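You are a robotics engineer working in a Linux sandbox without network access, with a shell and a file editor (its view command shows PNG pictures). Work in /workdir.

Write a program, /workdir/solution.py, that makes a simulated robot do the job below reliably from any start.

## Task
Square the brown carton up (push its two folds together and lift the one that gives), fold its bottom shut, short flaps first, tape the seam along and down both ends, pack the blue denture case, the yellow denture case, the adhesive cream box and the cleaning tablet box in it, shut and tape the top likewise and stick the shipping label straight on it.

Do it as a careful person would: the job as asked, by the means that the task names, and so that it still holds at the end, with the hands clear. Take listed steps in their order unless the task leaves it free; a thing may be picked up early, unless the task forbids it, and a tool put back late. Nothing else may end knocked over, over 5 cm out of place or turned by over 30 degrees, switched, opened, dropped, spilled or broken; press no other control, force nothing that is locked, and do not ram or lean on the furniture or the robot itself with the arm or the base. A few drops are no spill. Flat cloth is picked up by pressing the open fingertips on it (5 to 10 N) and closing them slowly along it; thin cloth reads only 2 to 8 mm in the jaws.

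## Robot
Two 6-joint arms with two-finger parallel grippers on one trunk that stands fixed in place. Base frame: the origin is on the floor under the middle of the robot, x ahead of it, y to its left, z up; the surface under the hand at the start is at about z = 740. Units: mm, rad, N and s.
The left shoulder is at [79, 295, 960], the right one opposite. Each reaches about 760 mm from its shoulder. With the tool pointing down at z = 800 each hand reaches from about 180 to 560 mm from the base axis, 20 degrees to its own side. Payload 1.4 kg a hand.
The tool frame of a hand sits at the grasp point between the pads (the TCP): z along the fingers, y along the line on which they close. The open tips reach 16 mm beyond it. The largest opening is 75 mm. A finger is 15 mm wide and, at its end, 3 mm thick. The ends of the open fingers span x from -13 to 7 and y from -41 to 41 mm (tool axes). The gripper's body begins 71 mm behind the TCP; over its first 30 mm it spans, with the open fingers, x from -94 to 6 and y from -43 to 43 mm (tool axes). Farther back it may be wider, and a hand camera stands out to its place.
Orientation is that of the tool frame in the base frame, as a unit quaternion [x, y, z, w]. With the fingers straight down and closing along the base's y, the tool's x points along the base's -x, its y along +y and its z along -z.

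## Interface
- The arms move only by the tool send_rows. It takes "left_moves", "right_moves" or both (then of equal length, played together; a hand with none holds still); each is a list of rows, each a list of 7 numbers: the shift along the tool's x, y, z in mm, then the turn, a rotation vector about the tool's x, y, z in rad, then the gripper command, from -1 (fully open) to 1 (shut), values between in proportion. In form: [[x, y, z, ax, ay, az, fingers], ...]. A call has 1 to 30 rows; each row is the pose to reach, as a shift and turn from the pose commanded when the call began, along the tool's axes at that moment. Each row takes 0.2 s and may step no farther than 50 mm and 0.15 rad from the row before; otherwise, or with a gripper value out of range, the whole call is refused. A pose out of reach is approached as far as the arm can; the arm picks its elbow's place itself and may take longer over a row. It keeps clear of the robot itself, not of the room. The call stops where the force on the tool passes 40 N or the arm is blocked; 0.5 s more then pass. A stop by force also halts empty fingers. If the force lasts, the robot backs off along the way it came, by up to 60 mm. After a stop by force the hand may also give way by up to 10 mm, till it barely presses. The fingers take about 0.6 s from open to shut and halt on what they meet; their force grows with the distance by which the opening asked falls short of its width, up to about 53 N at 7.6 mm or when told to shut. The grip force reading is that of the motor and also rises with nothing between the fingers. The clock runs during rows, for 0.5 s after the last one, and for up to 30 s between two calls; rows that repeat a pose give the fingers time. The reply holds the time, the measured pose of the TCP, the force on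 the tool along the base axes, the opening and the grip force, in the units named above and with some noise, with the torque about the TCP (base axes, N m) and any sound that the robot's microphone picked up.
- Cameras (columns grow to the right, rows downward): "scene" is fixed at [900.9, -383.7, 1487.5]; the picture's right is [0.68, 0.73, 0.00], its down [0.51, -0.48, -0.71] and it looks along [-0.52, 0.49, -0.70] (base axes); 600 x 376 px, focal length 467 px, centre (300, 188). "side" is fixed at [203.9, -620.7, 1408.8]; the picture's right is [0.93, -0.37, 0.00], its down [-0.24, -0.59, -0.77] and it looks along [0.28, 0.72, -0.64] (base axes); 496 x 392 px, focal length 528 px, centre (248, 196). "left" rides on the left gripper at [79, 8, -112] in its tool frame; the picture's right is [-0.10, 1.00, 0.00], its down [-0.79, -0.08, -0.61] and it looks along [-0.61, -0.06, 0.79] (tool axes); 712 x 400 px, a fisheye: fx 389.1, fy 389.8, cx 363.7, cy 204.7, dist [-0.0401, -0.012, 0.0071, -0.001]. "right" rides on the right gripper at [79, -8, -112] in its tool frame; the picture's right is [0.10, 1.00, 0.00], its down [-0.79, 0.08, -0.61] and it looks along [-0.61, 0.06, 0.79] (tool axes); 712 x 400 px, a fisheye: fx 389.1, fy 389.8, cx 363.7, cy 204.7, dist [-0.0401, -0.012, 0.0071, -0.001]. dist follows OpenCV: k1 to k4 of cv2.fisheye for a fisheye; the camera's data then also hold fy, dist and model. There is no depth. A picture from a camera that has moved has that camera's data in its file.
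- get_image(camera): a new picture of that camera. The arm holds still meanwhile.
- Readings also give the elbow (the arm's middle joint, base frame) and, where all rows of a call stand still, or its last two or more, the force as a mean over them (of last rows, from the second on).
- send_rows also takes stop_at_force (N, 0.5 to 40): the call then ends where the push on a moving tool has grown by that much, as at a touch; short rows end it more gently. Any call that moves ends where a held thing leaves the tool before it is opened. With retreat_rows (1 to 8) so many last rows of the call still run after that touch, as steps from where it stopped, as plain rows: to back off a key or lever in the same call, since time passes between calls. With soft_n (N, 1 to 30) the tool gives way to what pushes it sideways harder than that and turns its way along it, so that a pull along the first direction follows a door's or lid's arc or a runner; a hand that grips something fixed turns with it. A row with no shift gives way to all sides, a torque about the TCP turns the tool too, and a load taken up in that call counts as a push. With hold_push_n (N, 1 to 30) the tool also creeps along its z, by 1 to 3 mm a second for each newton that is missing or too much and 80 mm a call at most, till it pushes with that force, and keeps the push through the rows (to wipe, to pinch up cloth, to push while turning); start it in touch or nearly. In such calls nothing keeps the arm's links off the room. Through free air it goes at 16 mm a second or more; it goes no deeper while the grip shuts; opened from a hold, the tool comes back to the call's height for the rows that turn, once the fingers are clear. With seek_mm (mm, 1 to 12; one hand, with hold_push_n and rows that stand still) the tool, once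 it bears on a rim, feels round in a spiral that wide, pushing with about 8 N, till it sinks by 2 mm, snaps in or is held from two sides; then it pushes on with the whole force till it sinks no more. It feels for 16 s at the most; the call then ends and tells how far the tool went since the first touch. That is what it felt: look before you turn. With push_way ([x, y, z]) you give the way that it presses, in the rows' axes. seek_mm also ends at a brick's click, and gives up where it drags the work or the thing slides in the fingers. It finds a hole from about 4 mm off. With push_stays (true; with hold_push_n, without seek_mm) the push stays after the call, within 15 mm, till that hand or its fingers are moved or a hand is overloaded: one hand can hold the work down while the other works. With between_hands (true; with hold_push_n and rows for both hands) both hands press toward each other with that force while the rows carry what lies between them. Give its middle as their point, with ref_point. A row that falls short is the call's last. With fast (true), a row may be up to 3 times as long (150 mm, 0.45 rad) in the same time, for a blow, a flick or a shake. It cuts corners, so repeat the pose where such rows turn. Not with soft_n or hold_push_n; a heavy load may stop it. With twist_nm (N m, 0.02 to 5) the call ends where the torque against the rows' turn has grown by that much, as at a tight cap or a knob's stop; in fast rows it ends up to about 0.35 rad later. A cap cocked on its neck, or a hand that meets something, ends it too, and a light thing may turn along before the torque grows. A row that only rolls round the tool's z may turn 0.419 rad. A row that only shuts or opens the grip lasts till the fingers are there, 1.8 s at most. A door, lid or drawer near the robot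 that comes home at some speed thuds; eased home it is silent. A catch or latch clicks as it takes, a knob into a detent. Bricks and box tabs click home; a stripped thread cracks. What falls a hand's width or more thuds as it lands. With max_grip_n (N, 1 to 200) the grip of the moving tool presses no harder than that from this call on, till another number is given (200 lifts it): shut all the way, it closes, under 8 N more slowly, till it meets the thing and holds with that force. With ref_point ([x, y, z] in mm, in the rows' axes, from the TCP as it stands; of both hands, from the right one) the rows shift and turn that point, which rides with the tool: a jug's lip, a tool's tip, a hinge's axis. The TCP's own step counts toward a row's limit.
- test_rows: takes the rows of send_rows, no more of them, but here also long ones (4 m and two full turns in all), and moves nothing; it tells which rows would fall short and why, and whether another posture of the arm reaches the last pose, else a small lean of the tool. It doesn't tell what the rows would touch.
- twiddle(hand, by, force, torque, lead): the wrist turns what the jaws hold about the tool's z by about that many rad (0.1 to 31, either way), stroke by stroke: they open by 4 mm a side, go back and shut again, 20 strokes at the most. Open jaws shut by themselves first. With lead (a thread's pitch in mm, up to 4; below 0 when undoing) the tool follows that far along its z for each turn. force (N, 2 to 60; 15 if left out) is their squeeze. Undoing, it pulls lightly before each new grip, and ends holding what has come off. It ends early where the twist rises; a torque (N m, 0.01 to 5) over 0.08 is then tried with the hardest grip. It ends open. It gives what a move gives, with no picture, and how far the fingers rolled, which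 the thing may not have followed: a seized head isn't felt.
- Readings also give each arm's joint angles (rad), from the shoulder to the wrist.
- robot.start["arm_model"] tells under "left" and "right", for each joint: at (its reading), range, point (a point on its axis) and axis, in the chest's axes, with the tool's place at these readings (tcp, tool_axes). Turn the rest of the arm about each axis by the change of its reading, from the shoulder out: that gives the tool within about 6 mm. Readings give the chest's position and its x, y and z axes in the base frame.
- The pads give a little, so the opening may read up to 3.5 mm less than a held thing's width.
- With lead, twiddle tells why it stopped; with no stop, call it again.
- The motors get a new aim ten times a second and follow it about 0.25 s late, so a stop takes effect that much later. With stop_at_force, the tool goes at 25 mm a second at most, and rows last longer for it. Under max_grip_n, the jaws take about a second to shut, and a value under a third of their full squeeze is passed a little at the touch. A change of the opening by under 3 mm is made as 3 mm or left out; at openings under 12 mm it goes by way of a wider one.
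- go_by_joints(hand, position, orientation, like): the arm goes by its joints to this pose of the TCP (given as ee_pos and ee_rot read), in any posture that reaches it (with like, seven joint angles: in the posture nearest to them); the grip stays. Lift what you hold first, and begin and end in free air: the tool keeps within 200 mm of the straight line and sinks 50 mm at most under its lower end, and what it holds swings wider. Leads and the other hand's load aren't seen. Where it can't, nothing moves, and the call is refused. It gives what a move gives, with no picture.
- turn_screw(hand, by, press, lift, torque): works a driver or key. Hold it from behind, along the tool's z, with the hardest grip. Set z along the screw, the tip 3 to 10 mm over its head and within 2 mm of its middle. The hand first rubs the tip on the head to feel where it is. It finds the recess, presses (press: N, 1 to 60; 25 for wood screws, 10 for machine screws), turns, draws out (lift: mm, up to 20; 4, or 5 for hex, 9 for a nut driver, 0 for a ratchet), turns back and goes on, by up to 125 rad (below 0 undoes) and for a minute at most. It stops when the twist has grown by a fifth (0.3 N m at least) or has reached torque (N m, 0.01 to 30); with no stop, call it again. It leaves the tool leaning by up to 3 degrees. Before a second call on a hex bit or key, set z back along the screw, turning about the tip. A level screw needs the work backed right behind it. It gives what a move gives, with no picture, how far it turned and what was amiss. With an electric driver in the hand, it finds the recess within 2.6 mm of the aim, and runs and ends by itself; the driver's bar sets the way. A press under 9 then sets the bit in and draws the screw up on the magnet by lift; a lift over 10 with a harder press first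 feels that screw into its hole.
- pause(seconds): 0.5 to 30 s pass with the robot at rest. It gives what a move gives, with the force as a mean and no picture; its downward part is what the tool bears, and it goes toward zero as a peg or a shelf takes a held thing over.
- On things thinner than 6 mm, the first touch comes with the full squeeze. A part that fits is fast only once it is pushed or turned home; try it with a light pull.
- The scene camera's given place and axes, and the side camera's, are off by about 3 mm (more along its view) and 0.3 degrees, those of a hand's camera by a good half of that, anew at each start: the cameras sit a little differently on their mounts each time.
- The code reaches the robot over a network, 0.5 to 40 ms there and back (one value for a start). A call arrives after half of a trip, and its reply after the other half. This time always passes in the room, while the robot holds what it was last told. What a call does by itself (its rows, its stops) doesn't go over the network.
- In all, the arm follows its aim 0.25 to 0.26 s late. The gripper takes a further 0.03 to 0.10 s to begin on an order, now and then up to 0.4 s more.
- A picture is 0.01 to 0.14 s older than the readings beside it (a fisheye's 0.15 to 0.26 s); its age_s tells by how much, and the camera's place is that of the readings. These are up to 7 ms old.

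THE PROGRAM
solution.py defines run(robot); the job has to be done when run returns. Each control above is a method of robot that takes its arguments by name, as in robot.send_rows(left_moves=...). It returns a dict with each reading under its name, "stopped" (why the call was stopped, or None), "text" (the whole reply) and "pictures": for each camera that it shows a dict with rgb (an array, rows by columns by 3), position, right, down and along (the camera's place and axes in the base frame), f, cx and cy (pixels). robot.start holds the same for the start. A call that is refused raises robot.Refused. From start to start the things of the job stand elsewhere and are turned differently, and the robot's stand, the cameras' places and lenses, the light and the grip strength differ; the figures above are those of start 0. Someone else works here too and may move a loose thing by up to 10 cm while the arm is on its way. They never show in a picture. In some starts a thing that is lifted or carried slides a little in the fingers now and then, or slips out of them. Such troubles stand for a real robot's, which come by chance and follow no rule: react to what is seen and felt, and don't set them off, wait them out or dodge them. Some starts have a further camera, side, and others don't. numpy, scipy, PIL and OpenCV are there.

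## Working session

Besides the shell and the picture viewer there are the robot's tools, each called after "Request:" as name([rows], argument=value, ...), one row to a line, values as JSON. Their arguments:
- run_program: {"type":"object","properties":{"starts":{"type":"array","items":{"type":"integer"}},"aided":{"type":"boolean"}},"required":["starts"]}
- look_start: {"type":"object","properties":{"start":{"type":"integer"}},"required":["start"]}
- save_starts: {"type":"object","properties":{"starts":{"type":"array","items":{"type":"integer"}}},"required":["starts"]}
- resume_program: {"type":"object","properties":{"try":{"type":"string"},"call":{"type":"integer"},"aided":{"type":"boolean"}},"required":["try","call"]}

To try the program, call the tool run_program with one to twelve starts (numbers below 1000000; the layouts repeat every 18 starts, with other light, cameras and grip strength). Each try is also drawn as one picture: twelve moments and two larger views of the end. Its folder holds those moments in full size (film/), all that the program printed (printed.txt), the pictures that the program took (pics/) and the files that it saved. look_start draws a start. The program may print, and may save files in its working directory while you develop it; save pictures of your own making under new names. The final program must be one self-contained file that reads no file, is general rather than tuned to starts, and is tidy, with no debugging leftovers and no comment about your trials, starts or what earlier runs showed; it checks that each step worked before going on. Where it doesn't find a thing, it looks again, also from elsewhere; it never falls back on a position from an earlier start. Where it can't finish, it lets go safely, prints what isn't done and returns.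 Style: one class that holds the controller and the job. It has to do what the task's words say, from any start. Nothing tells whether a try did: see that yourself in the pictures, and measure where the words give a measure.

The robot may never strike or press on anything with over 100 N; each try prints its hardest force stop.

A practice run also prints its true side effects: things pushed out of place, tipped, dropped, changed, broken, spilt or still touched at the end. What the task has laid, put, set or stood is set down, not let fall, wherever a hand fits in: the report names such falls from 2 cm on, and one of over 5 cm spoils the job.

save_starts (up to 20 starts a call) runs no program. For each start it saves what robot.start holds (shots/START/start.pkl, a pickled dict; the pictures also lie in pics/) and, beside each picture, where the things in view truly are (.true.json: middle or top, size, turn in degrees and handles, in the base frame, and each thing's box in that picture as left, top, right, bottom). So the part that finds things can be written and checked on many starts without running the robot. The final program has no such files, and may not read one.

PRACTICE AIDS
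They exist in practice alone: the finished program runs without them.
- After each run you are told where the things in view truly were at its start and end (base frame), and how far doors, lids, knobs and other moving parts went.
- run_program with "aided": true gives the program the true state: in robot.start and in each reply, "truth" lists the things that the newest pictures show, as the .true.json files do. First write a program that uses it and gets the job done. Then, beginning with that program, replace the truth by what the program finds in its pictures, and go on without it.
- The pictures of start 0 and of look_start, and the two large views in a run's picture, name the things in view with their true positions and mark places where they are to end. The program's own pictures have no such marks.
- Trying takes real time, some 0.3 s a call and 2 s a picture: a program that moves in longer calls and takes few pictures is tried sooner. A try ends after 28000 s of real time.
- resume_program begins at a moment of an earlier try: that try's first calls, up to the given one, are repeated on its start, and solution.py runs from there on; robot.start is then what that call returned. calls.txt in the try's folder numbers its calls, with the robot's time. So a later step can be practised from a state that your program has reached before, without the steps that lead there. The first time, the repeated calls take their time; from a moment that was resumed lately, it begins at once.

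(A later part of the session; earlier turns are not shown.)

```bash
cd /workdir && cat f/55_turn.py f/60_gun.py f/70_pack.py
```

```text
    # Turning over

    def plan_tumbling(self):
        """The carton's way through a quarter turn forward, and that of the fingertips on its long walls."""
        (place, axes), room, share = self.at["carton"], self.room("carton"), np.linspace(0, 1, 7)
        bulk, first, spot = (vec(0, 0, -33.5), EYE, vec(98, 73, 84.5)), wrap(heading(axes[:, 1]) - 90, 180), vec(-38, 0, -5 * axes[2, 2])

        def carrying(x, y, yaw):
            across = turn(EZ, first + share * (yaw - first))
            turned = across @ turn(EY, 90 * share) @ turn(EZ, -first) @ axes
            high = TABLE + abs(turned[..., 2, :]) @ bulk[2] - turned[..., 2, :] @ bulk[0] + 8 * (share % 1 > 0)
            return vec(place[0] + share * (x - place[0]), place[1] + share * (y - place[1]), high), turned, across

        def pinching(hand, path, cone, aim, off=0):
            point = within((path[0], path[2] @ turn(EY, 90 * share)), (spot + SIDE[hand] * (73.5 + off) * EY, EYE))[0]
            return tool_at(point, path[2] @ turn(EY, aim + 75 * share) @ turn(EX, SIDE[hand] * (90 - cone)))

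        def score(x, y, yaw, *ways):
            path = carrying(x, y, yaw)
            arms = [self.spheres(hand, joined(row(pinching(hand, path, *way, 25), [0]), pinching(hand, path, *way))) for hand, way in zip(HANDS, (ways[:2], ways[2:]))]
            rim, foot = (outline(row(within(path[:2], bulk)[:2], k), bulk[2]) for k in ([2, 4, 6], [6]))
            if len(x) == 1: say("   ", *(self.gaps(arm, room).min() for arm in arms), sphere_gap(*arms).min(), clearance(rim, room)[0], self.on_bench(foot)[0])  #DEV
            return least(self.gaps(arms[0], room, arms[1:]), self.gaps(arms[1], room), 30).min(-1) + least(clearance(rim, room), self.on_bench(foot) + 20, 15) \
                - ((ways[0] + ways[2]) / 10 + np.hypot(x - 380, y - 50) / 12 + abs(yaw - first) / 5)[:, 0]

        way, best = search(score, (310, 500), (-80, 240), (-20, 45), *[(43, 60), (85, 200)] * 2, crowd=64, rounds=14)
        say("pinch", first, way, best); best < 15 and score(*way[:, None, None])  #DEV
        path = carrying(*way[:3])
        return path, lambda off: {hand: pinching(hand, path, *lean, off) for hand, lean in zip(HANDS, (way[3:5], way[5:]))}

    def tumble(self):
        """Pinches the carton behind its middle, so that its own weight helps to turn it."""
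        path, pinching = self.plan_tumbling()

        def hands(k, off=0):
            return {hand: row(way, k) for hand, way in pinching(off).items()}

        self.travel_both(hands(0, 28), 0)
        self.follow(15, **hands(0, 12))
        self.settle(*HANDS, rounds=1)
        self.move(4, **hands(0))
        for k in range(7):
            for hand in HANDS:
                self.press(hand, -9 * SIDE[hand] * path[2][k, :, 1])
            self.follow(20, **hands(k))
            self.show("gap %d" % size(self.point("left") - self.point("right")), "lr", (path[0][k], path[2][k]))  #DEV
            if size(self.point("left") - self.point("right")) < 130:
                break
        self.relax(*HANDS)
        self.move(**hands([k] * 3))
        self.move(6, **hands(k, 28))
        self.maybe = [(self.at["carton"], self.shear)]
        self.put_carton(row(path[:2], -1))

    def turn_over(self):
        self.insist(self.tumble, lambda: self.at["carton"][1][2, 2] < -0.9, "the carton doesn't turn over", 6)
        self.lower, self.shear = np.full(4, 90.0), -self.shear
        self.put_carton(within(self.at["carton"], (np.zeros(3), turn(EY, 180))), np.zeros(4))

    # The tape gun

    def gun_reach(self, gun, *facings):
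        """How much room the left hand has to take the gun those ways round."""
        grips = joined(*(withdrawn(within(gun, gun_grip(facing)), vec(0, 70)) for facing in facings))
        return self.gaps(self.spheres("left", grips, 55), self.room("gun"), table=TABLE - 20).min(-1)

    def take_gun(self, facing):
        def plan():
            if self.gun_reach(self.at["gun"], facing) < -8:
                raise RuntimeError("the tape gun is out of reach")
            return "left", 55, withdrawn(within(self.at["gun"], gun_grip(facing)), vec(70, 30, 0))

        for _ in range(4):
            _, path = self.approach("gun", plan)
            self.follow(15, left=row(path, [0, 1]))
            self.move(5, left=row(path, 2))
            self.show("at gun", "l", self.at["gun"])  #DEV
            self.jaws("left", 0)
            self.hold("left", "gun", shifted(inverse(gun_grip(facing)), (self.pose("left")[0] - self.goal["left"][0]) * EZ))
            self.follow(14, left=shifted(row(path, 2), 50 * EZ))
            if self.grips("left"):
                return
            self.hold("left", None)
            self.move(left=row(path, 0))
            self.seek("gun")
        raise RuntimeError("the tape gun can't be taken")

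    def check_gun(self):
        """Sees how far the gun has slid in the jaws."""
        def seat(x, z, pivot):
            return within((vec(x, 0, z), turn(EY, pivot)), self.seat["left"])

        if not self.grips("left"):
            raise RuntimeError("the tape gun has left the jaws")
        views, hand = [{**view, "clear": view["clear nearby"]} for view in self.look("left")], self.pose("left")
        slid, quality = self.fit("gun", lambda *slid: shape("gun", within(hand, seat(*slid))), (0, 0, 0), (12, 6, 12), views, [])
        self.hold("left", "gun", seat(*slid * (quality > GLIMPSED and size(slid) > 6)))
        say("  held", self.calls, slid, "q%d" % (100 * quality), within(hand, self.seat["left"])[0] - TRUTH.get("red tape gun", {"centre": 0})["centre"])  #DEV

    def ready_gun(self):
        """Lays the gun where the left hand can take it the other way round, as it must for taping."""
        def score(*where):
            gun = within(self.bench, level(*where, SHAPES["gun"][1]))
            laid = spheres_at(gun, GUN_SPHERES)
            return least(self.gun_reach(gun, 1, -1), clearance(laid, self.room("gun")), self.on_bench(spheres_at(gun, GUN_SPHERES[3:])), 15) \
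                + ((laid[0] - self.bench[0]) @ self.bench[1][:, 1]).min((-1, -2)) / 10

        if self.gun_home is None or self.gun_reach(self.at["gun"], 1) < -4:
            where, best = search(score, (-110, 80), (150, 340), (-90, -10))
            self.stage("gun rest %s %d" % (where, best))  #DEV
            self.take_gun(-1)
            self.gun_home = self.gun_home or self.at["gun"]
            self.lay("left", within(self.bench, level(*where, SHAPES["gun"][1])))

    def return_gun(self):
        self.stage("return gun")  #DEV
        self.take_gun(-1)
        self.lay("left", self.gun_home)
        self.seek("gun")
        if apart(self.at["gun"], self.gun_home) > 25:
            raise RuntimeError("the tape gun isn't back in its place")

    def taping_place(self):
        """A place for the carton, at which the left hand can draw the gun over it and the right hand can hold it."""
        room, high = self.room("carton"), self.at["carton"][0][2]
        taking = all_of(self.spheres("left", joined(*(within(self.at["gun"], gun_grip(facing)) for facing in (1, -1))), 55))

        def score(x, y, yaw):
            place = level(x, y, yaw, high)
            gun = gun_on(place, *np.vstack(list(SEAM.values())).T[:3])
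            holder = self.spheres("right", across_seam(place, vec(15, 15, -15), vec(-30, 92, 14), vec(60, 50, 0), vec(58, 38, 38)), 14)
            if len(x) == 1: say("   ", self.gaps(self.spheres("left", within(gun, gun_grip(1))), room).min(), self.gaps(holder, room).min(), clearance(spheres_at(gun, GUN_SPHERES), room)[0], self.carton_room(x, y, yaw)[0], clearance(taking, [body(place, 100)])[0])  #DEV
            return least(self.gaps(self.spheres("left", within(gun, gun_grip(1))), room).min(-1), self.gaps(holder, room).min(-1), 40,
                         clearance(spheres_at(gun, GUN_SPHERES), room) + 8, self.carton_room(x, y, yaw), clearance(taking, [body(place, 100)])) \
                - (np.hypot(x - 390, y - 40) / 20 + abs(yaw - 28) / 5)[:, 0]

        where, best = search(score, (300, 500), (-120, 260), (0, 45), crowd=48, rounds=10)
        say("station", where, best); best < 15 and score(*where[:, None, None])  #DEV
        return level(*where, high)

    def tape(self):
        """Draws the gun up the near end, along the seam and down the far end, and tips it there to cut.
        Tells how often the tape was heard to run on each of the three."""
        def gun(*where):
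            return self.holding("left", gun_on(self.at["carton"], *where))

        def roll(part):
            self.heard = ""
            for *where, along, up in SEAM[part]:
                self.press("left", self.at["carton"][1] @ vec(along, 0, up), within(self.seat["left"], (ROLLER, EYE))[0])
                self.follow(12 if along or up else 25, left=gun(*where))
                self.show("tape", "l", self.at["carton"])  #DEV
            sounds.append(self.heard.replace("heard: ", "").replace("rip", "r").replace("snap", "S"))  #DEV
            return self.heard.count("rip")

        sounds = []  #DEV
        self.travel("left", gun(*SEAM["near end"][0][:3]))
        self.settle("left", rounds=1)
        self.check_gun()
        self.spot_carton(self.look("right", *self.offset))
        near, top = roll("near end"), roll("near top")
        self.lift_off(15)
        top += roll("top")
        self.move(right=across_seam(self.at["carton"], -15, vec(100, 14), vec(50, 25)))
        self.follow(12, right=across_seam(self.at["carton"], -15, 14, 3))
        self.press("right", -11 * EZ, HEEL)
        self.settle("right", rounds=1)
        self.spot_carton(self.look("right", *self.offset))
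        far = roll("far end") + roll("cut")
        self.relax("left")
        self.move(left=gun(vec(114, 150, 150), vec(12, 12, 90), 58))
        self.lift_off(-15)
        say("TAPED", " / ".join(sounds))  #DEV
        return vec(near, top, far)

    def close_end(self):
        """Shuts and tapes the upper end; goes over it again while tape is missing and more still sticks."""
        laid = 0
        for _ in range(3):
            self.ready_gun()
            self.shut_end()
            self.stage("take gun")  #DEV
            self.take_gun(1)
            self.stage("tape")  #DEV
            more = self.tape()
            laid += more
            self.lay("left", self.at["gun"])
            self.seek("carton")
            if self.upper.min() > 70 and all(laid >= ((2, 10, 2) if more.any() else (1, 7, 1))):
                return self.put_carton(self.at["carton"], np.full(4, 90))
        raise RuntimeError("the tape doesn't hold")

    # Packing

    def plan_taking(self, name, room, freedom, rest, *bounds):
        """The best way to pick a box up and to do the rest. freedom limits how far the jaws are off its middle, lean, tilt and twist.
        Gives the room to spare, the hand, its opening and its path, and what rest gives besides its own room and its liking."""
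        box, plans = within(self.at[name], HULLS[name][0]), []
        half, wide = box[2], min(75, 2 * box[2][1] + 14 + freedom[3])
        for hand, facing, flip in itertools.product(HANDS, (0, 180), (0, 180)):
            def plan(along, lean, tilt, twist, *way):
                grip = tool_at(vec(along, 0, half[2] - 12 - abs(tilt) * half[1] / 90), turn(EY, lean) @ frame(-EZ, EY))
                path = within((box[0], box[1] @ turn(EZ, facing + twist) @ turn(EX, tilt)), grip)
                path = shifted(withdrawn(path, vec(60, 14, 0, 20)), times(vec(0, 0, 0, 45), EZ))
                arm = self.spheres(hand, path, wide)
                own = least(self.gaps(arm, room, table=TABLE - 5).min(-1) - 3, 3 * box_gap(arm, box)[:, 1:3].min((-1, -2)) - 9, 12)
                spare, liking, *more = rest(hand, arm, grip, flip, tilt, *way)
                return own + spare + liking - (abs(along) / 8 + abs(lean) / 20 + abs(tilt) / 4 + abs(twist) / 6)[:, 0], least(own, spare), path, *more

            if size((box[0] - vec(60, 300 * SIDE[hand], 0))[:2]) < 760:
                rival = max([-10] + [other[0] for other in plans])
                way, best = search(lambda *way: plan(*way)[0], *((-most, most) for most in freedom), *bounds, crowd=64, rounds=16, rival=rival)
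                _, (spare,), *paths = plan(*way[:, None, None])
                plans.append((best, spare, hand, wide, *((places[0], axes[0]) for places, axes in map(rows, paths))))
                if getattr(self, "loud", 0): say("    ", hand, facing, flip, way.round(), best, spare)  #DEV
        if not plans:
            raise RuntimeError(f"the {name} is out of reach")
        return max(plans, key=lambda plan: plan[0])[1:]

    def setting_room(self, hand, name, grip, laid, boxes):
        """The room to spare for a box that goes along a path, and for the hand that holds it."""
        arm = self.spheres(hand, within(laid, grip), GOODS[name][1] + 8)
        return least(3 * self.gaps(arm, boxes, table=TABLE - 5).min(-1) - 3, clearance(outline(laid, GOODS[name] / 2, 2), boxes) + 4, 12)

    def plan_packing(self, name):
        carton, (*slot, yaw, play), half, out = self.at["carton"], SLOTS[name], GOODS[name] / 2, np.linspace(0, 1, 6)
        boxes = self.room(name, "carton") + walls(carton)

        def rest(hand, arm, grip, flip, slant, tilt, pitch, slide, *entry):
            axes = turn(EZ, yaw + flip) @ spin(vec(tilt * (1 - out / 2), pitch, 0))
            low = np.maximum(apply(np.abs(axes), half)[..., 2] + 2, half[2] + (16 if slot[2] < -40 else 8))
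            places = times(1 - out, vec(*slot) + times(slide, turn(EZ, yaw)[:, 0])) + times(out, vec(*entry, 135))
            laid = within(carton, (places + times(low, EZ), axes))
            return self.setting_room(hand, name, grip, laid, boxes), 0, within(laid, grip), laid

        return self.plan_taking(name, self.room(name), (15, 45, 6, 12), rest, (-27, 27), (-10, 10), (-play, play), (-50, 50), (-30, 30))

    def plan_fetching(self, name):
        """A way to set a box down where a hand can take it from straight above."""
        room, half = self.room(name), GOODS[name] / 2

        def rest(hand, arm, grip, flip, tilt, u, v, yaw):
            laid = resting(within(self.bench, (vec(u, v, vec(2, 60)), EYE))[0], turn(EZ, yaw + flip) @ turn(EX, tilt / 2), half)
            above = np.max([self.gaps(self.spheres(either, (laid[0][:, :1], leaning(0, 0, yaw + vec(0, 180))), 75), room, table=0) for either in HANDS], (0, 2))
            spare = least(self.setting_room(hand, name, grip, laid, [grown(box, 12) for box in room]), self.on_bench(outline(laid, half, 2)))
            return spare, least(above, 25), within(laid, grip), laid

        return self.plan_taking(name, room, LOOSE_GRIP, rest, (-120, 150), (-340, 300), (-110, 110))

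    def packing_place(self, name):
        """A place for the open carton between the arms, which leaves a hand room to take that box and lets it reach in."""
        *slot, twist, _ = SLOTS[name]

        def rest(hand, arm, grip, flip, tilt, x, y, yaw):
            place, axes = level(x, y, yaw, self.at["carton"][0][2]), turn(EZ, twist + flip)
            laid = within(place, (slot + times(vec(30, 165), EZ), axes @ turn(EX, np.clip(slot @ axes[:, 1], -22, 22))))
            reach = self.spheres(hand, within(laid, (grip[0], frame(-EZ, EY))))[2].min(-1).clip(-20, 10)
            spare = least(self.carton_room(x, y, yaw), clearance(arm, [grown(body(place, 118), vec(0, 18, 0))]), 20)
            return spare, reach - 10 - (np.hypot(x - 340, y - 50) / 15 + abs(yaw - 39) / 4 + apart(place, self.at["carton"]) / 15)[:, 0], place

        return row(self.plan_taking(name, self.room(name, "carton"), LOOSE_GRIP, rest, (290, 480), (-160, 300), (10, 70))[-1], 0)

    def plan_box(self, name, needed):
        """The way into the carton if it has the needed room, else perhaps one to a better place; and which of them it is.
        The carton is moved first where that helps."""
        spare, *plan = self.plan_packing(name)
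        say("plan", name, plan[0], spare)  #DEV
        if spare < 5:
            self.bring_carton(self.packing_place(name))
            self.open_wide()
            spare, *plan = self.plan_packing(name)
            say("plan", name, plan[0], spare)  #DEV
        if spare < needed:
            easier, *other = self.plan_fetching(name)
            say("fetch", other[0], easier)  #DEV
            if easier > max(spare + 2, -16):
                return *other, False
        if spare < -12:
            raise RuntimeError(f"there is no room to take the {name}")
        return *plan, True

    def carry(self, name, needed):
        """Takes a box into the carton, or to a better place. Tells whether it was let go in the carton."""
        hand, taking, setting, laid, packing = self.approach(name, lambda: self.plan_box(name, needed))
        upper = np.arange(len(setting[0]) // 2, len(setting[0]))
        self.make_way(hand, row(setting, [-1, 0]))
        self.follow(20, **{hand: withdrawn(row(taking, 2), vec(55, 22))})
        self.move(5, **{hand: row(taking, 2)})
        self.settle(hand, rounds=1)
        self.show("at " + name, hand[0], self.at[name])  #DEV
        if self.behind(hand) > 12 or not GOODS[name][2] - 6 < self.jaws(hand, 0, max_grip_n=12) < GOODS[name][1] + 12:
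            say("MISSED", self.now[hand + "_opening"])  #DEV
            self.jaws(hand, 75, max_grip_n=200)
            self.move(**{hand: row(taking, 0)})
            return False
        say("width", self.now[hand + "_opening"])  #DEV
        self.hold(hand, name, within(inverse(row(setting, 0)), row(laid, 0)))
        self.move(8, **{hand: row(taking, 3)})
        if self.grips(hand):
            self.travel(hand, row(setting, -1))
        arrived = self.grips(hand)
        if arrived:
            self.settle(hand, rounds=1)
            if not (self.follow(30, **{hand: row(setting, upper[::-1])}) and self.move(9, **{hand: row(setting, 0)}) and self.behind(hand) < 22 - 2 * needed):
                self.move(12, **{hand: row(setting, upper)})
                raise RuntimeError(f"the {name} doesn't go down")
            self.show("down", hand[0], self.at["carton"])  #DEV
            self.peek(hand); say("     item", (EVER[name]["centre"] - row(laid, 0)[0]) @ self.at["carton"][1], EVER[name]["tilt"])  #DEV
            self.at[name] = level(*placing(row(laid, 0)), TABLE + SHAPES[name][1])
            self.jaws(hand, GOODS[name][1] + (8 if packing else 16))
            self.move(12, **{hand: setting})
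        self.hold(hand, None)
        self.jaws(hand, GOODS[name][1] + 16, max_grip_n=200)
        return arrived and packing

    def spot_inside(self, name, views):
        """Where a box best shows in the carton, in the carton's axes, and how well."""
        x, y, under, yaw, _ = SLOTS[name]

        def pose(*place):
            return level(*place, under + SHAPES[name][1])

        place, quality = self.fit(name, lambda *place: shape(name, within(self.at["carton"], pose(*place))), (x, y, yaw), (45, 35, 40), views, walls(self.at["carton"]))
        say("     in", place, "q%d" % (100 * quality))  #DEV
        return pose(*place), quality

    def pack(self):
        """The easiest of the three lower boxes goes in first; the last box lies on them."""
        self.open_wide()
        demands = {name: [-12, -12, -6, -3, 0, 3] for name in GOODS}
        while waiting := [name for name in GOODS if name not in self.load]:
            name = waiting[0] if len(waiting) < 3 else max(waiting[:-1], key=lambda name: self.plan_packing(name)[0])
            if not demands[name]:
                raise RuntimeError(f"the {name} can't be taken")
            self.stage(name)  #DEV
            packed = self.carry(name, demands[name].pop())
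            pose, quality = self.spot_inside(name, self.seek("carton"))
            if packed or quality > SEEN:
                self.load[name], self.things[name] = pose, []
            else:
                self.seek(name)
            say("  inside", *(((EVER[n]["centre"] - self.at["carton"][0]) @ self.at["carton"][1]).round() for n in self.load), [round(EVER[n]["tilt"]) for n in self.load])  #DEV
```

```bash
cd /workdir && cat f/80_label.py f/85_job.py f/dev0.py f/dev1.py x1.py r.sh dry.sh ds.sh; cat t.py
```

```text
    # The label

    def plan_labelling(self, spot):
        """The right hand's ways to take the label by its free end and to lay it on the spot."""
        label, room = self.at["label"], self.room("label", "carton")

        def taking(pitch, yaw, side):
            lifts = vec(80, 0, 0, 0, 25, 110) + sin(pitch) * vec(0, 0, 0, 21, 21, 0)
            return label_grip(shifted(label, times(lifts, EZ)), pitch + vec(15, 0, 0, 0, 15, 15), yaw, side, vec(30, 45, 0, -2, -5, -30))

        def laying(pitch, yaw, side):
            return label_grip(shifted(spot, times(vec(120, 70, 25, 8, 8), EZ)), pitch, yaw, side, vec(-70, -45, -8, 0, 50))

        def score(low, steep, *way):
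            arm = self.spheres("right", taking(low, *way), 24)
            return least(self.gaps(arm, self.room("label")).min(-1), self.gaps(self.spheres("right", laying(steep, *way)), room).min(-1), 20) \
                - (low / 5 + abs(steep - 35) / 5 + abs(way[0]) / 6)[:, 0]

        (low, steep, *way), best = search(score, (0, 45), (30, 50), (-50, 50), (-1, 1))
        say("label", vec(low, steep, *way), best)  #DEV
        return "right", 24, taking(low, *way), laying(steep, *way)

    def label_at(self, pose, views):
        """How far from that pose the label is shifted and turned, and how well it shows there."""
        found = self.fit("label", lambda *off: shape("label", within(pose, level(*off, 0))), (0, 0, 0), (20, 20, 12), views, [])  #DEV
        say("   label at", found[0], "q%d" % (100 * found[1]))  #DEV
        return self.fit("label", lambda *off: shape("label", within(pose, level(*off, 0))), (0, 0, 0), (20, 20, 12), views, [])

    def stick_label(self):
        """The right hand peels the label off and lays it on the carton; the left rubs it down."""
        self.stage("label")  #DEV
        room, spot = self.room("carton"), within(self.at["carton"], (vec(0, 0, 50), EYE))
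        _, path, laying = self.approach("label", lambda: self.plan_labelling(spot))
        self.move(right=row(path, 1))
        self.settle("right")
        self.follow(12, right=row(path, [2, 3]))
        self.jaws("right", 0)
        self.lab("gripped", self.at["label"])  #DEV
        self.move(6, right=row(path, [4, 5]))
        self.lab("peeled", self.at["label"])  #DEV
        self.make_way("right", laying)
        self.travel("right", row(laying, 0))
        self.settle("right")
        if self.label_at(self.at["label"], self.look("left", *self.offset))[1] > SEEN:
            raise RuntimeError("the label stays on its feeder")
        self.lab("over", spot)  #DEV
        for k in 1, 2, 3:
            self.follow(15, right=row(laying, k))
            self.lab("laying", spot)  #DEV
        still = [self.standing("right")]

        def rubbing(x, y, roll, along=vec(45, 0), up=0):
            return within(spot, tool_at(vec(along, 0, up), leaning(x, y, roll)))

        def score(*lean):
            return least(self.gaps(self.spheres("left", rubbing(*lean), 40), room, still).min(-1), 25) - abs(lean[0] / 3)[:, 0]

        lean, best = max((search(score, (-25, 25), (0, 0), (roll - 1, roll + 1), rounds=2) for roll in (0, 180)), key=lambda found: found[1])
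        say("rub", lean, best)  #DEV
        self.travel("left", rubbing(*lean, 45, 30), 40)
        for along in 45, 20, -5, -30, -50:
            if along == -5:
                self.jaws("right", 10)
                self.move(5, right=row(laying, 4))
                self.lab("let go", spot)  #DEV
                self.move(right=withdrawn(self.goal["right"], 60))
                self.watch("right", spot[0], self.spheres("left", rubbing(*lean, vec(20, -50)), 40))
            self.move(left=rubbing(*lean, along, 15))
            self.settle("left", rounds=1)
            self.move(5, left=rubbing(*lean, along, -1))
            self.press("left", -6 * EZ)
            self.settle("left", rounds=1)
            self.show("dab", "l", spot)  #DEV
            self.relax("left")
            self.move(left=rubbing(*lean, along, 15))
        self.load["label"] = within(inverse(self.at["carton"]), spot)
        views = self.seek("carton")
        (*_, askew), quality = self.label_at(within(self.at["carton"], self.load["label"]), views)
        self.lab("done", spot)  #DEV
        if quality < GLIMPSED or abs(askew) > 6:
            raise RuntimeError("the label isn't straight on the carton")

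    # The job

    def let_go(self):
        """Puts back what the hands carry, and draws them off what they touch."""
        self.relax(*HANDS)
        for hand in sorted(HANDS, key=lambda hand: not self.held[hand]):
            with contextlib.suppress(RuntimeError, self.robot.Refused):
                if self.held[hand] and self.grips(hand):
                    self.lay(hand, self.at[self.held[hand]])
                self.hold(hand, None)
                self.jaws(hand, max(self.opening[hand], 25), max_grip_n=200)
                if clearance(self.standing(hand), self.room()) < 20:
                    self.move(**{hand: shifted(withdrawn(self.goal[hand], vec(30, 70)), times(vec(4, 25), EZ))})

    def achieve(self, step):
        """Does a step of the job, after a trouble anew from what is seen; gives the first trouble if it can't be done."""
        troubles = []
        while len(troubles) < 4:
            try:
                if troubles and "carton" in self.at:
                    self.spot("gun", self.seek("carton"))
                return step()
            except Exception as trouble:
                if type(trouble) is not RuntimeError: import traceback; say("CRASH", traceback.format_exc())  #DEV
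                self.stage("TROUBLE " + str(trouble)); self.peek()  #DEV
                troubles.append(trouble)
                self.let_go()
        return troubles[0]

    def work(self):
        steps = {"finding the things": self.get_bearings, "squaring the carton": self.square_up, "laying the tape gun ready": self.ready_gun,
                 "standing the carton on end": self.stand_up,
                 "nothing": lambda: None,  #DEV
                 "shutting and taping its bottom": self.close_end, "turning it over": self.turn_over, "packing it": self.pack,
                 "shutting and taping its top": self.close_end, "sticking the label on": self.stick_label}
        steps = dict(list(steps.items())[FIRST:LAST])  #DEV
        for k, step in enumerate(steps.values()):
            if trouble := self.achieve(step):
                print(f"Not done, as {trouble}:", ", ".join(list(steps)[k:]))
                self.stage("FAILED " + str(trouble))  #DEV
                break
        if LAST < 11: return self.stage("END")  #DEV
        if self.gun_home and (trouble := self.achieve(self.return_gun)):
            print(f"Not done, as {trouble}: putting the tape gun back")
        self.stage("END")  #DEV


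import pickle
np.set_printoptions(precision=1, suppress=True, linewidth=200)
DBG = open("dbg.txt", "w")
EVER = {}
TRUTH, LOG, STATES = {}, [], open("states.pkl", "wb")


def say(*a):
    print(*[round(float(k), 1) if isinstance(k, (float, np.floating)) else k for k in a], file=DBG, flush=True)


def true_frame(T):
    """Full pose from the truth: z toward the bottom flaps, and the shear."""
    shear = next((T[n]["now"] - 90 for n in ("left wall", "right wall") if n in T), 0)
    names = [n for w, s in (("left wall", "left"), ("brown carton", "front"), ("right wall", "right"), ("back wall", "back")) for n in (w, s + " bottom flap", s + " top flap")]
    ang = lambda k: [T[n]["now"] if n in T else 0 for n in names[k::3]]
    boxes = panels((np.zeros(3), EYE), shear, ang(1), ang(2))
    A, B = (np.array(v, float) for v in zip(*[(box[0], T[n]["centre"]) for n, box in zip(names, boxes) if n in T]))
    R = Rotation.align_vectors(B - B.mean(0), A - A.mean(0))[0].as_matrix()
    return (B.mean(0) - R @ A.mean(0), R), shear, vec(*ang(1)), vec(*ang(2)), size((A - A.mean(0)) @ R.T - B + B.mean(0)).max()


def carton_error(T, pose, shear, upper):
    true, s, up, low, bad = true_frame(T)
    if true[1][:, 2] @ pose[1][:, 2] < 0:
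        true, s, up = (true[0], true[1] @ turn(EX, 180)), -s, low[[0, 3, 2, 1]]
    if true[1][:, 0] @ pose[1][:, 0] < 0:
        true, up = (true[0], true[1] @ turn(EZ, 180)), up[[2, 3, 0, 1]]
    return [true[0].round(), round(heading(true[1][:, 0])), "err", (pose[0] - true[0]).round(), spun(pose[1] @ true[1].T).round(), "shear", s, "%+d" % round(shear - s), "flaps", up.round(), (upper - up).round()] + ["STALE"] * int(bad > 6)

    def noted(self, name, arguments):
        self.calls = getattr(self, "calls", 0) + 1
        pickle.dump((self.calls, pickle.dumps({"was": {k: v for k, v in self.now.items() if k not in ("pictures", "text")}, **{k: v for k, v in vars(self).items() if k not in ("robot", "now", "views", "was") and not callable(v)}})), STATES)
        STATES.flush()
        for t in self.now.get("truth") or []:
            old = EVER.get(t["name"])
            if old and size(vec(*t["centre"]) - old["centre"]) > 12 and "label" not in t["name"].split()[1:] and "door" not in t["name"] and not any(n and n in t["name"] for n in (*self.held.values(), *self.load)) \
                    and ("carton" not in t["name"] or min(size(self.reading(h)[0] - t["centre"]) for h in HANDS) > 230 and name != "get_image"):
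                say("MOVED", self.calls, t["name"], vec(*t["centre"]) - old["centre"], round(t["yaw"] - old["yaw"]), [round(size(self.reading(h)[0] - old["centre"])) for h in HANDS])
            TRUTH[t["name"].replace("brown carton ", "")] = EVER[t["name"].replace("brown carton ", "")] = t
        extra = [l for l in self.now["text"].split("\n") if l and not l.startswith(("time", "left_", "right_", "chest", "left joints", "right joints", "stops so far", "hardest press"))]
        if extra == ["heard: rip"]:
            print("rip%d" % self.calls, end=" ", file=DBG, flush=True)
        elif extra and name != "get_image":
            say("TEXT", self.calls, *extra)

    def show(self, tag="", hands="", ref=None):
        T = {t["name"].replace("brown carton ", ""): t for t in self.now.get("truth") or []}
        out = [self.calls, tag] + ["".join(w[0] for w in n.split()).replace("f", "F", n.startswith("front")) + "=%d" % t["now"] for n, t in sorted(T.items())
                                   if "now" in t and "door" not in n and "back wall" != n != "right wall" and abs(t["now"]) > 1.5]
        if "inside" in T:
            out += [T["inside"]["top"], "%d" % T["inside"]["yaw"]]
        elif ref is not None:
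            out += [((vec(*T[n]["centre"]) - ref[0]) @ ref[1]).round() for n in ("back wall", "brown carton") if n in T][:1]
        if "brown carton" in T:
            out += ["t%d" % T["brown carton"]["tilt"]]
        for h in HANDS:
            if h[0] in hands:
                p, R = self.pose(h)
                spot = self.push[h][1]
                G = EYE if ref is None else ref[1]
                out += ["|" + h[0], ((self.point(h, spot) - (0 if ref is None else ref[0])) @ G).round() + 0, "e", ((self.point(h, spot) - within(self.goal[h], (spot, EYE))[0]) @ G).round() + 0,
                        round(size(spun(R @ self.goal[h][1].T))), "F", (self.felt(h, spot) @ G).round() + 0]
        say(*out)

    def peek(self, *cameras):
        for camera in cameras or ("side", "scene"):
            if camera in self.robot.start["pictures"] or camera != "side" or True:
                try:
                    self.call("get_image", camera=camera)
                except self.robot.Refused:
                    pass

    def stage(self, text):
        say("STAGE", getattr(self, "calls", 0), "%ds" % self.now["time"], text)

    def restore(self):
        vars(self).update(pickle.loads(SAVED))

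    def lab(self, tag, ref):
        self.peek("side", "right")
        t = TRUTH.get("shipping label")
        if t: say("   label", (vec(*t["centre"]) - ref[0]) @ ref[1], wrap(t["yaw"] - heading(ref[1][:, 0]), 90), {k: v for k, v in t.items() if k in ("tilt", "foot_top_z", "size")})
        self.show(tag, "r", ref)

    def keep(self, view):
        if type(self.robot).__name__ == "Fake": return
        with open("views.pkl", "ab") as f:
            pickle.dump({**{k: v for k, v in view.items() if k not in ("planes", "rgb", "clear", "clear nearby")}, "png": cv2.imencode(".png", view["rgb"])[1], "clear": cv2.imencode(".png", view["clear"])[1],
                         "call": getattr(self, "calls", 0), "truth": self.now.get("truth")}, f)

    def judge(self, name, quality):
        T, out = TRUTH, []
        try:
            if name == "flat":
                f = T["front bottom flap"]; v = unit(vec(*f["axis"]) * (1, 1, 0)); u = np.cross(v, EZ); c = vec(*f["pivot"]) + 48 * u - 70 * v
                out = [placing(self.at["carton"]) - vec(*c[:2], heading(u))]
            elif name == "carton":
                out = carton_error(T, self.at["carton"], self.shear, self.upper)
            else:
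                t = T[{"label": "shipping label", "gun": "red tape gun"}.get(name, name)]
                e = placing(self.at[name]) - vec(*t["centre"][:2], t["yaw"]); e[2] = wrap(e[2], 90); out = [e]
        except (KeyError, ValueError) as e:
            pass
        say("  seen", self.calls if hasattr(self, "calls") else 0, name[:6], "q%d" % (100 * quality), *out)

    def felt(self, hand, spot=TIP):
        q, w = self.angles(hand), np.array([0.35, 1.0, 0.8, 0.09, 0.1, 0.08])
        torque = STIFFNESS * self.lag(hand)
        torque = torque - self.torque(hand, q, self.weight[hand]) - friction(q, torque) * self.drag[hand]
        return np.linalg.lstsq(jacobian(hand, q, spot)[:, :3] / w[:, None], torque / w, rcond=None)[0]


def run(robot):
    if "SAVED" in globals():
        b = Packer.__new__(Packer); b.restore(); b.robot, b.now = robot, {**b.was, **robot.start}
        if not hasattr(b, "held"):
            b.held, b.seat, b.load = {}, {}, {}
            for h in HANDS: b.hold(h, None)
    else:
        b = Packer(robot)
    b.work()
#!/bin/bash
# r.sh first last [run call] : dev build of the job's steps first..last-1
cd /workdir; ./m.sh x1.py $3 $4; echo "FIRST, LAST = $1, $2" >> solution.py
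#!/bin/bash
# dry.sh first last layouts... : plans offline in a copy, output in dry/N.txt
cd /workdir; rm -rf /tmp/dry; mkdir -p /tmp/dry; cp solution.py lib.py fake.py t_dry.py bench.pkl /tmp/dry; ln -s /workdir/shots /tmp/dry/shots; cd /tmp/dry
a=$1; b=$2; shift; shift
echo $@ | tr ' ' '\n' | OMP_NUM_THREADS=1 OPENBLAS_NUM_THREADS=1 xargs -P ${P:-2} -I{} sh -c "nice python3 -c 'from t_dry import *; dry({}, $a, $b)' > /workdir/dry/{}.txt 2>&1"
#!/bin/bash
cd /workdir; for n in ${@:-$(seq 0 17)}; do echo -n "$n: "; python3 - $n <<'P'
import sys,re
out=[]; L=open('dry/%s.txt'%sys.argv[1]).read().split('\n'); h=[]; pair=[]
for l in L:
    w=l.split()
    if not w or w[:2]==['label','at']: continue
    if w[0]=='hoist': h.append(float(w[-1]))
    elif w[0]=='pair':
        pair.append(float(w[-1]))
        if len(pair)%4==0 and min(pair[-2:])<4: out.append('pair%d:%d'%(len(pair)//4,min(pair[-2:])))
    elif w[0]=='set': out.append('C%s%d'%(w[-2][0],float(w[-1])))
    elif w[0] in('squaring','station','long','second','pinch','label','rub') and float(w[-1])<5: out.append(w[0]+':'+w[-1])
    elif w[0]=='plan': out.append(w[1][:2]+w[-2][0].upper()+':%d'%float(w[-1]))
    elif w[0]=='fetch': out.append('f%s:%d'%(w[1][0].upper(),float(w[-1])))
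    elif w[0]=='travel': out.append('T%s%s'%(w[1][0],w[2])+re.sub(r'\.? +',',',l[l.index('['):]))
    elif 'TROUBLE' in l or 'Error' in l: out.append('!'+' '.join(w[4:] if 'TROUBLE' in l else w))
print('hoist:%d'%max(h+[-20]),*out, '' if 'return gun' in ' '.join(L) else 'UNFINISHED')
P
done
from lib import *
import glob,os
if not os.path.exists('roll.pkl'):
  D=[]
  for d in sorted(glob.glob('runs/08[78]_start*')):
    run=d[5:]; L=open(d+'/dbg.txt').read().split('\n'); cs=[int(l.split()[1]) for l in L if l.startswith('  held')]
    if not cs: continue
    St=states(run); V=views(run)
    for c in cs:
        b=at(St,c+4); v=[v for v in V if c<v['call']<=c+4 and v['camera']=='right'][0]; v['clear'][:]=1
        g=within(b.pose('left'),b.seat['left']); t={t['name']:t for t in b.now['truth']}['red tape gun']; e0=(vec(*t['centre'])-g[0])@g[1]; e1=(vec(*t['handles'][0])-g[0])@g[1]
        D.append((run,St[c+4],v,e0[2]+(e0[2]-e1[2])*142/(e0[0]-e1[0]),e0[0]-2.4))
  pickle.dump(D,open('roll.pkl','wb'))
D=pickle.load(open('roll.pkl','rb')); ims=[]
COLOURS['tape']=[(15,44,0.55,2,0.7,1),(10,44,0.1,2,1.9,1)]
for run,s,v,true,x in D:
    b=at({0:s},0); hand=b.pose('left')
    model=lambda p:[within(within(hand,within((vec(x,0,0),turn(EY,p)),b.seat['left'])),(ROLLER-6*EX,EYE,vec(16,9,24)))]
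    p,q=b.fit('tape',model,[0],[7],[v],[]); box=model(p[0])[0]; g=within(hand,b.seat['left'])
    print('%s:%d/%d q%d'%(run[-2:],round(true),round((box[0]-g[0])@g[1][:,2]),100*q),end='  ')
    ims.append(draw(v,[box])[90:330,:110])
sheet(ims,11)
```

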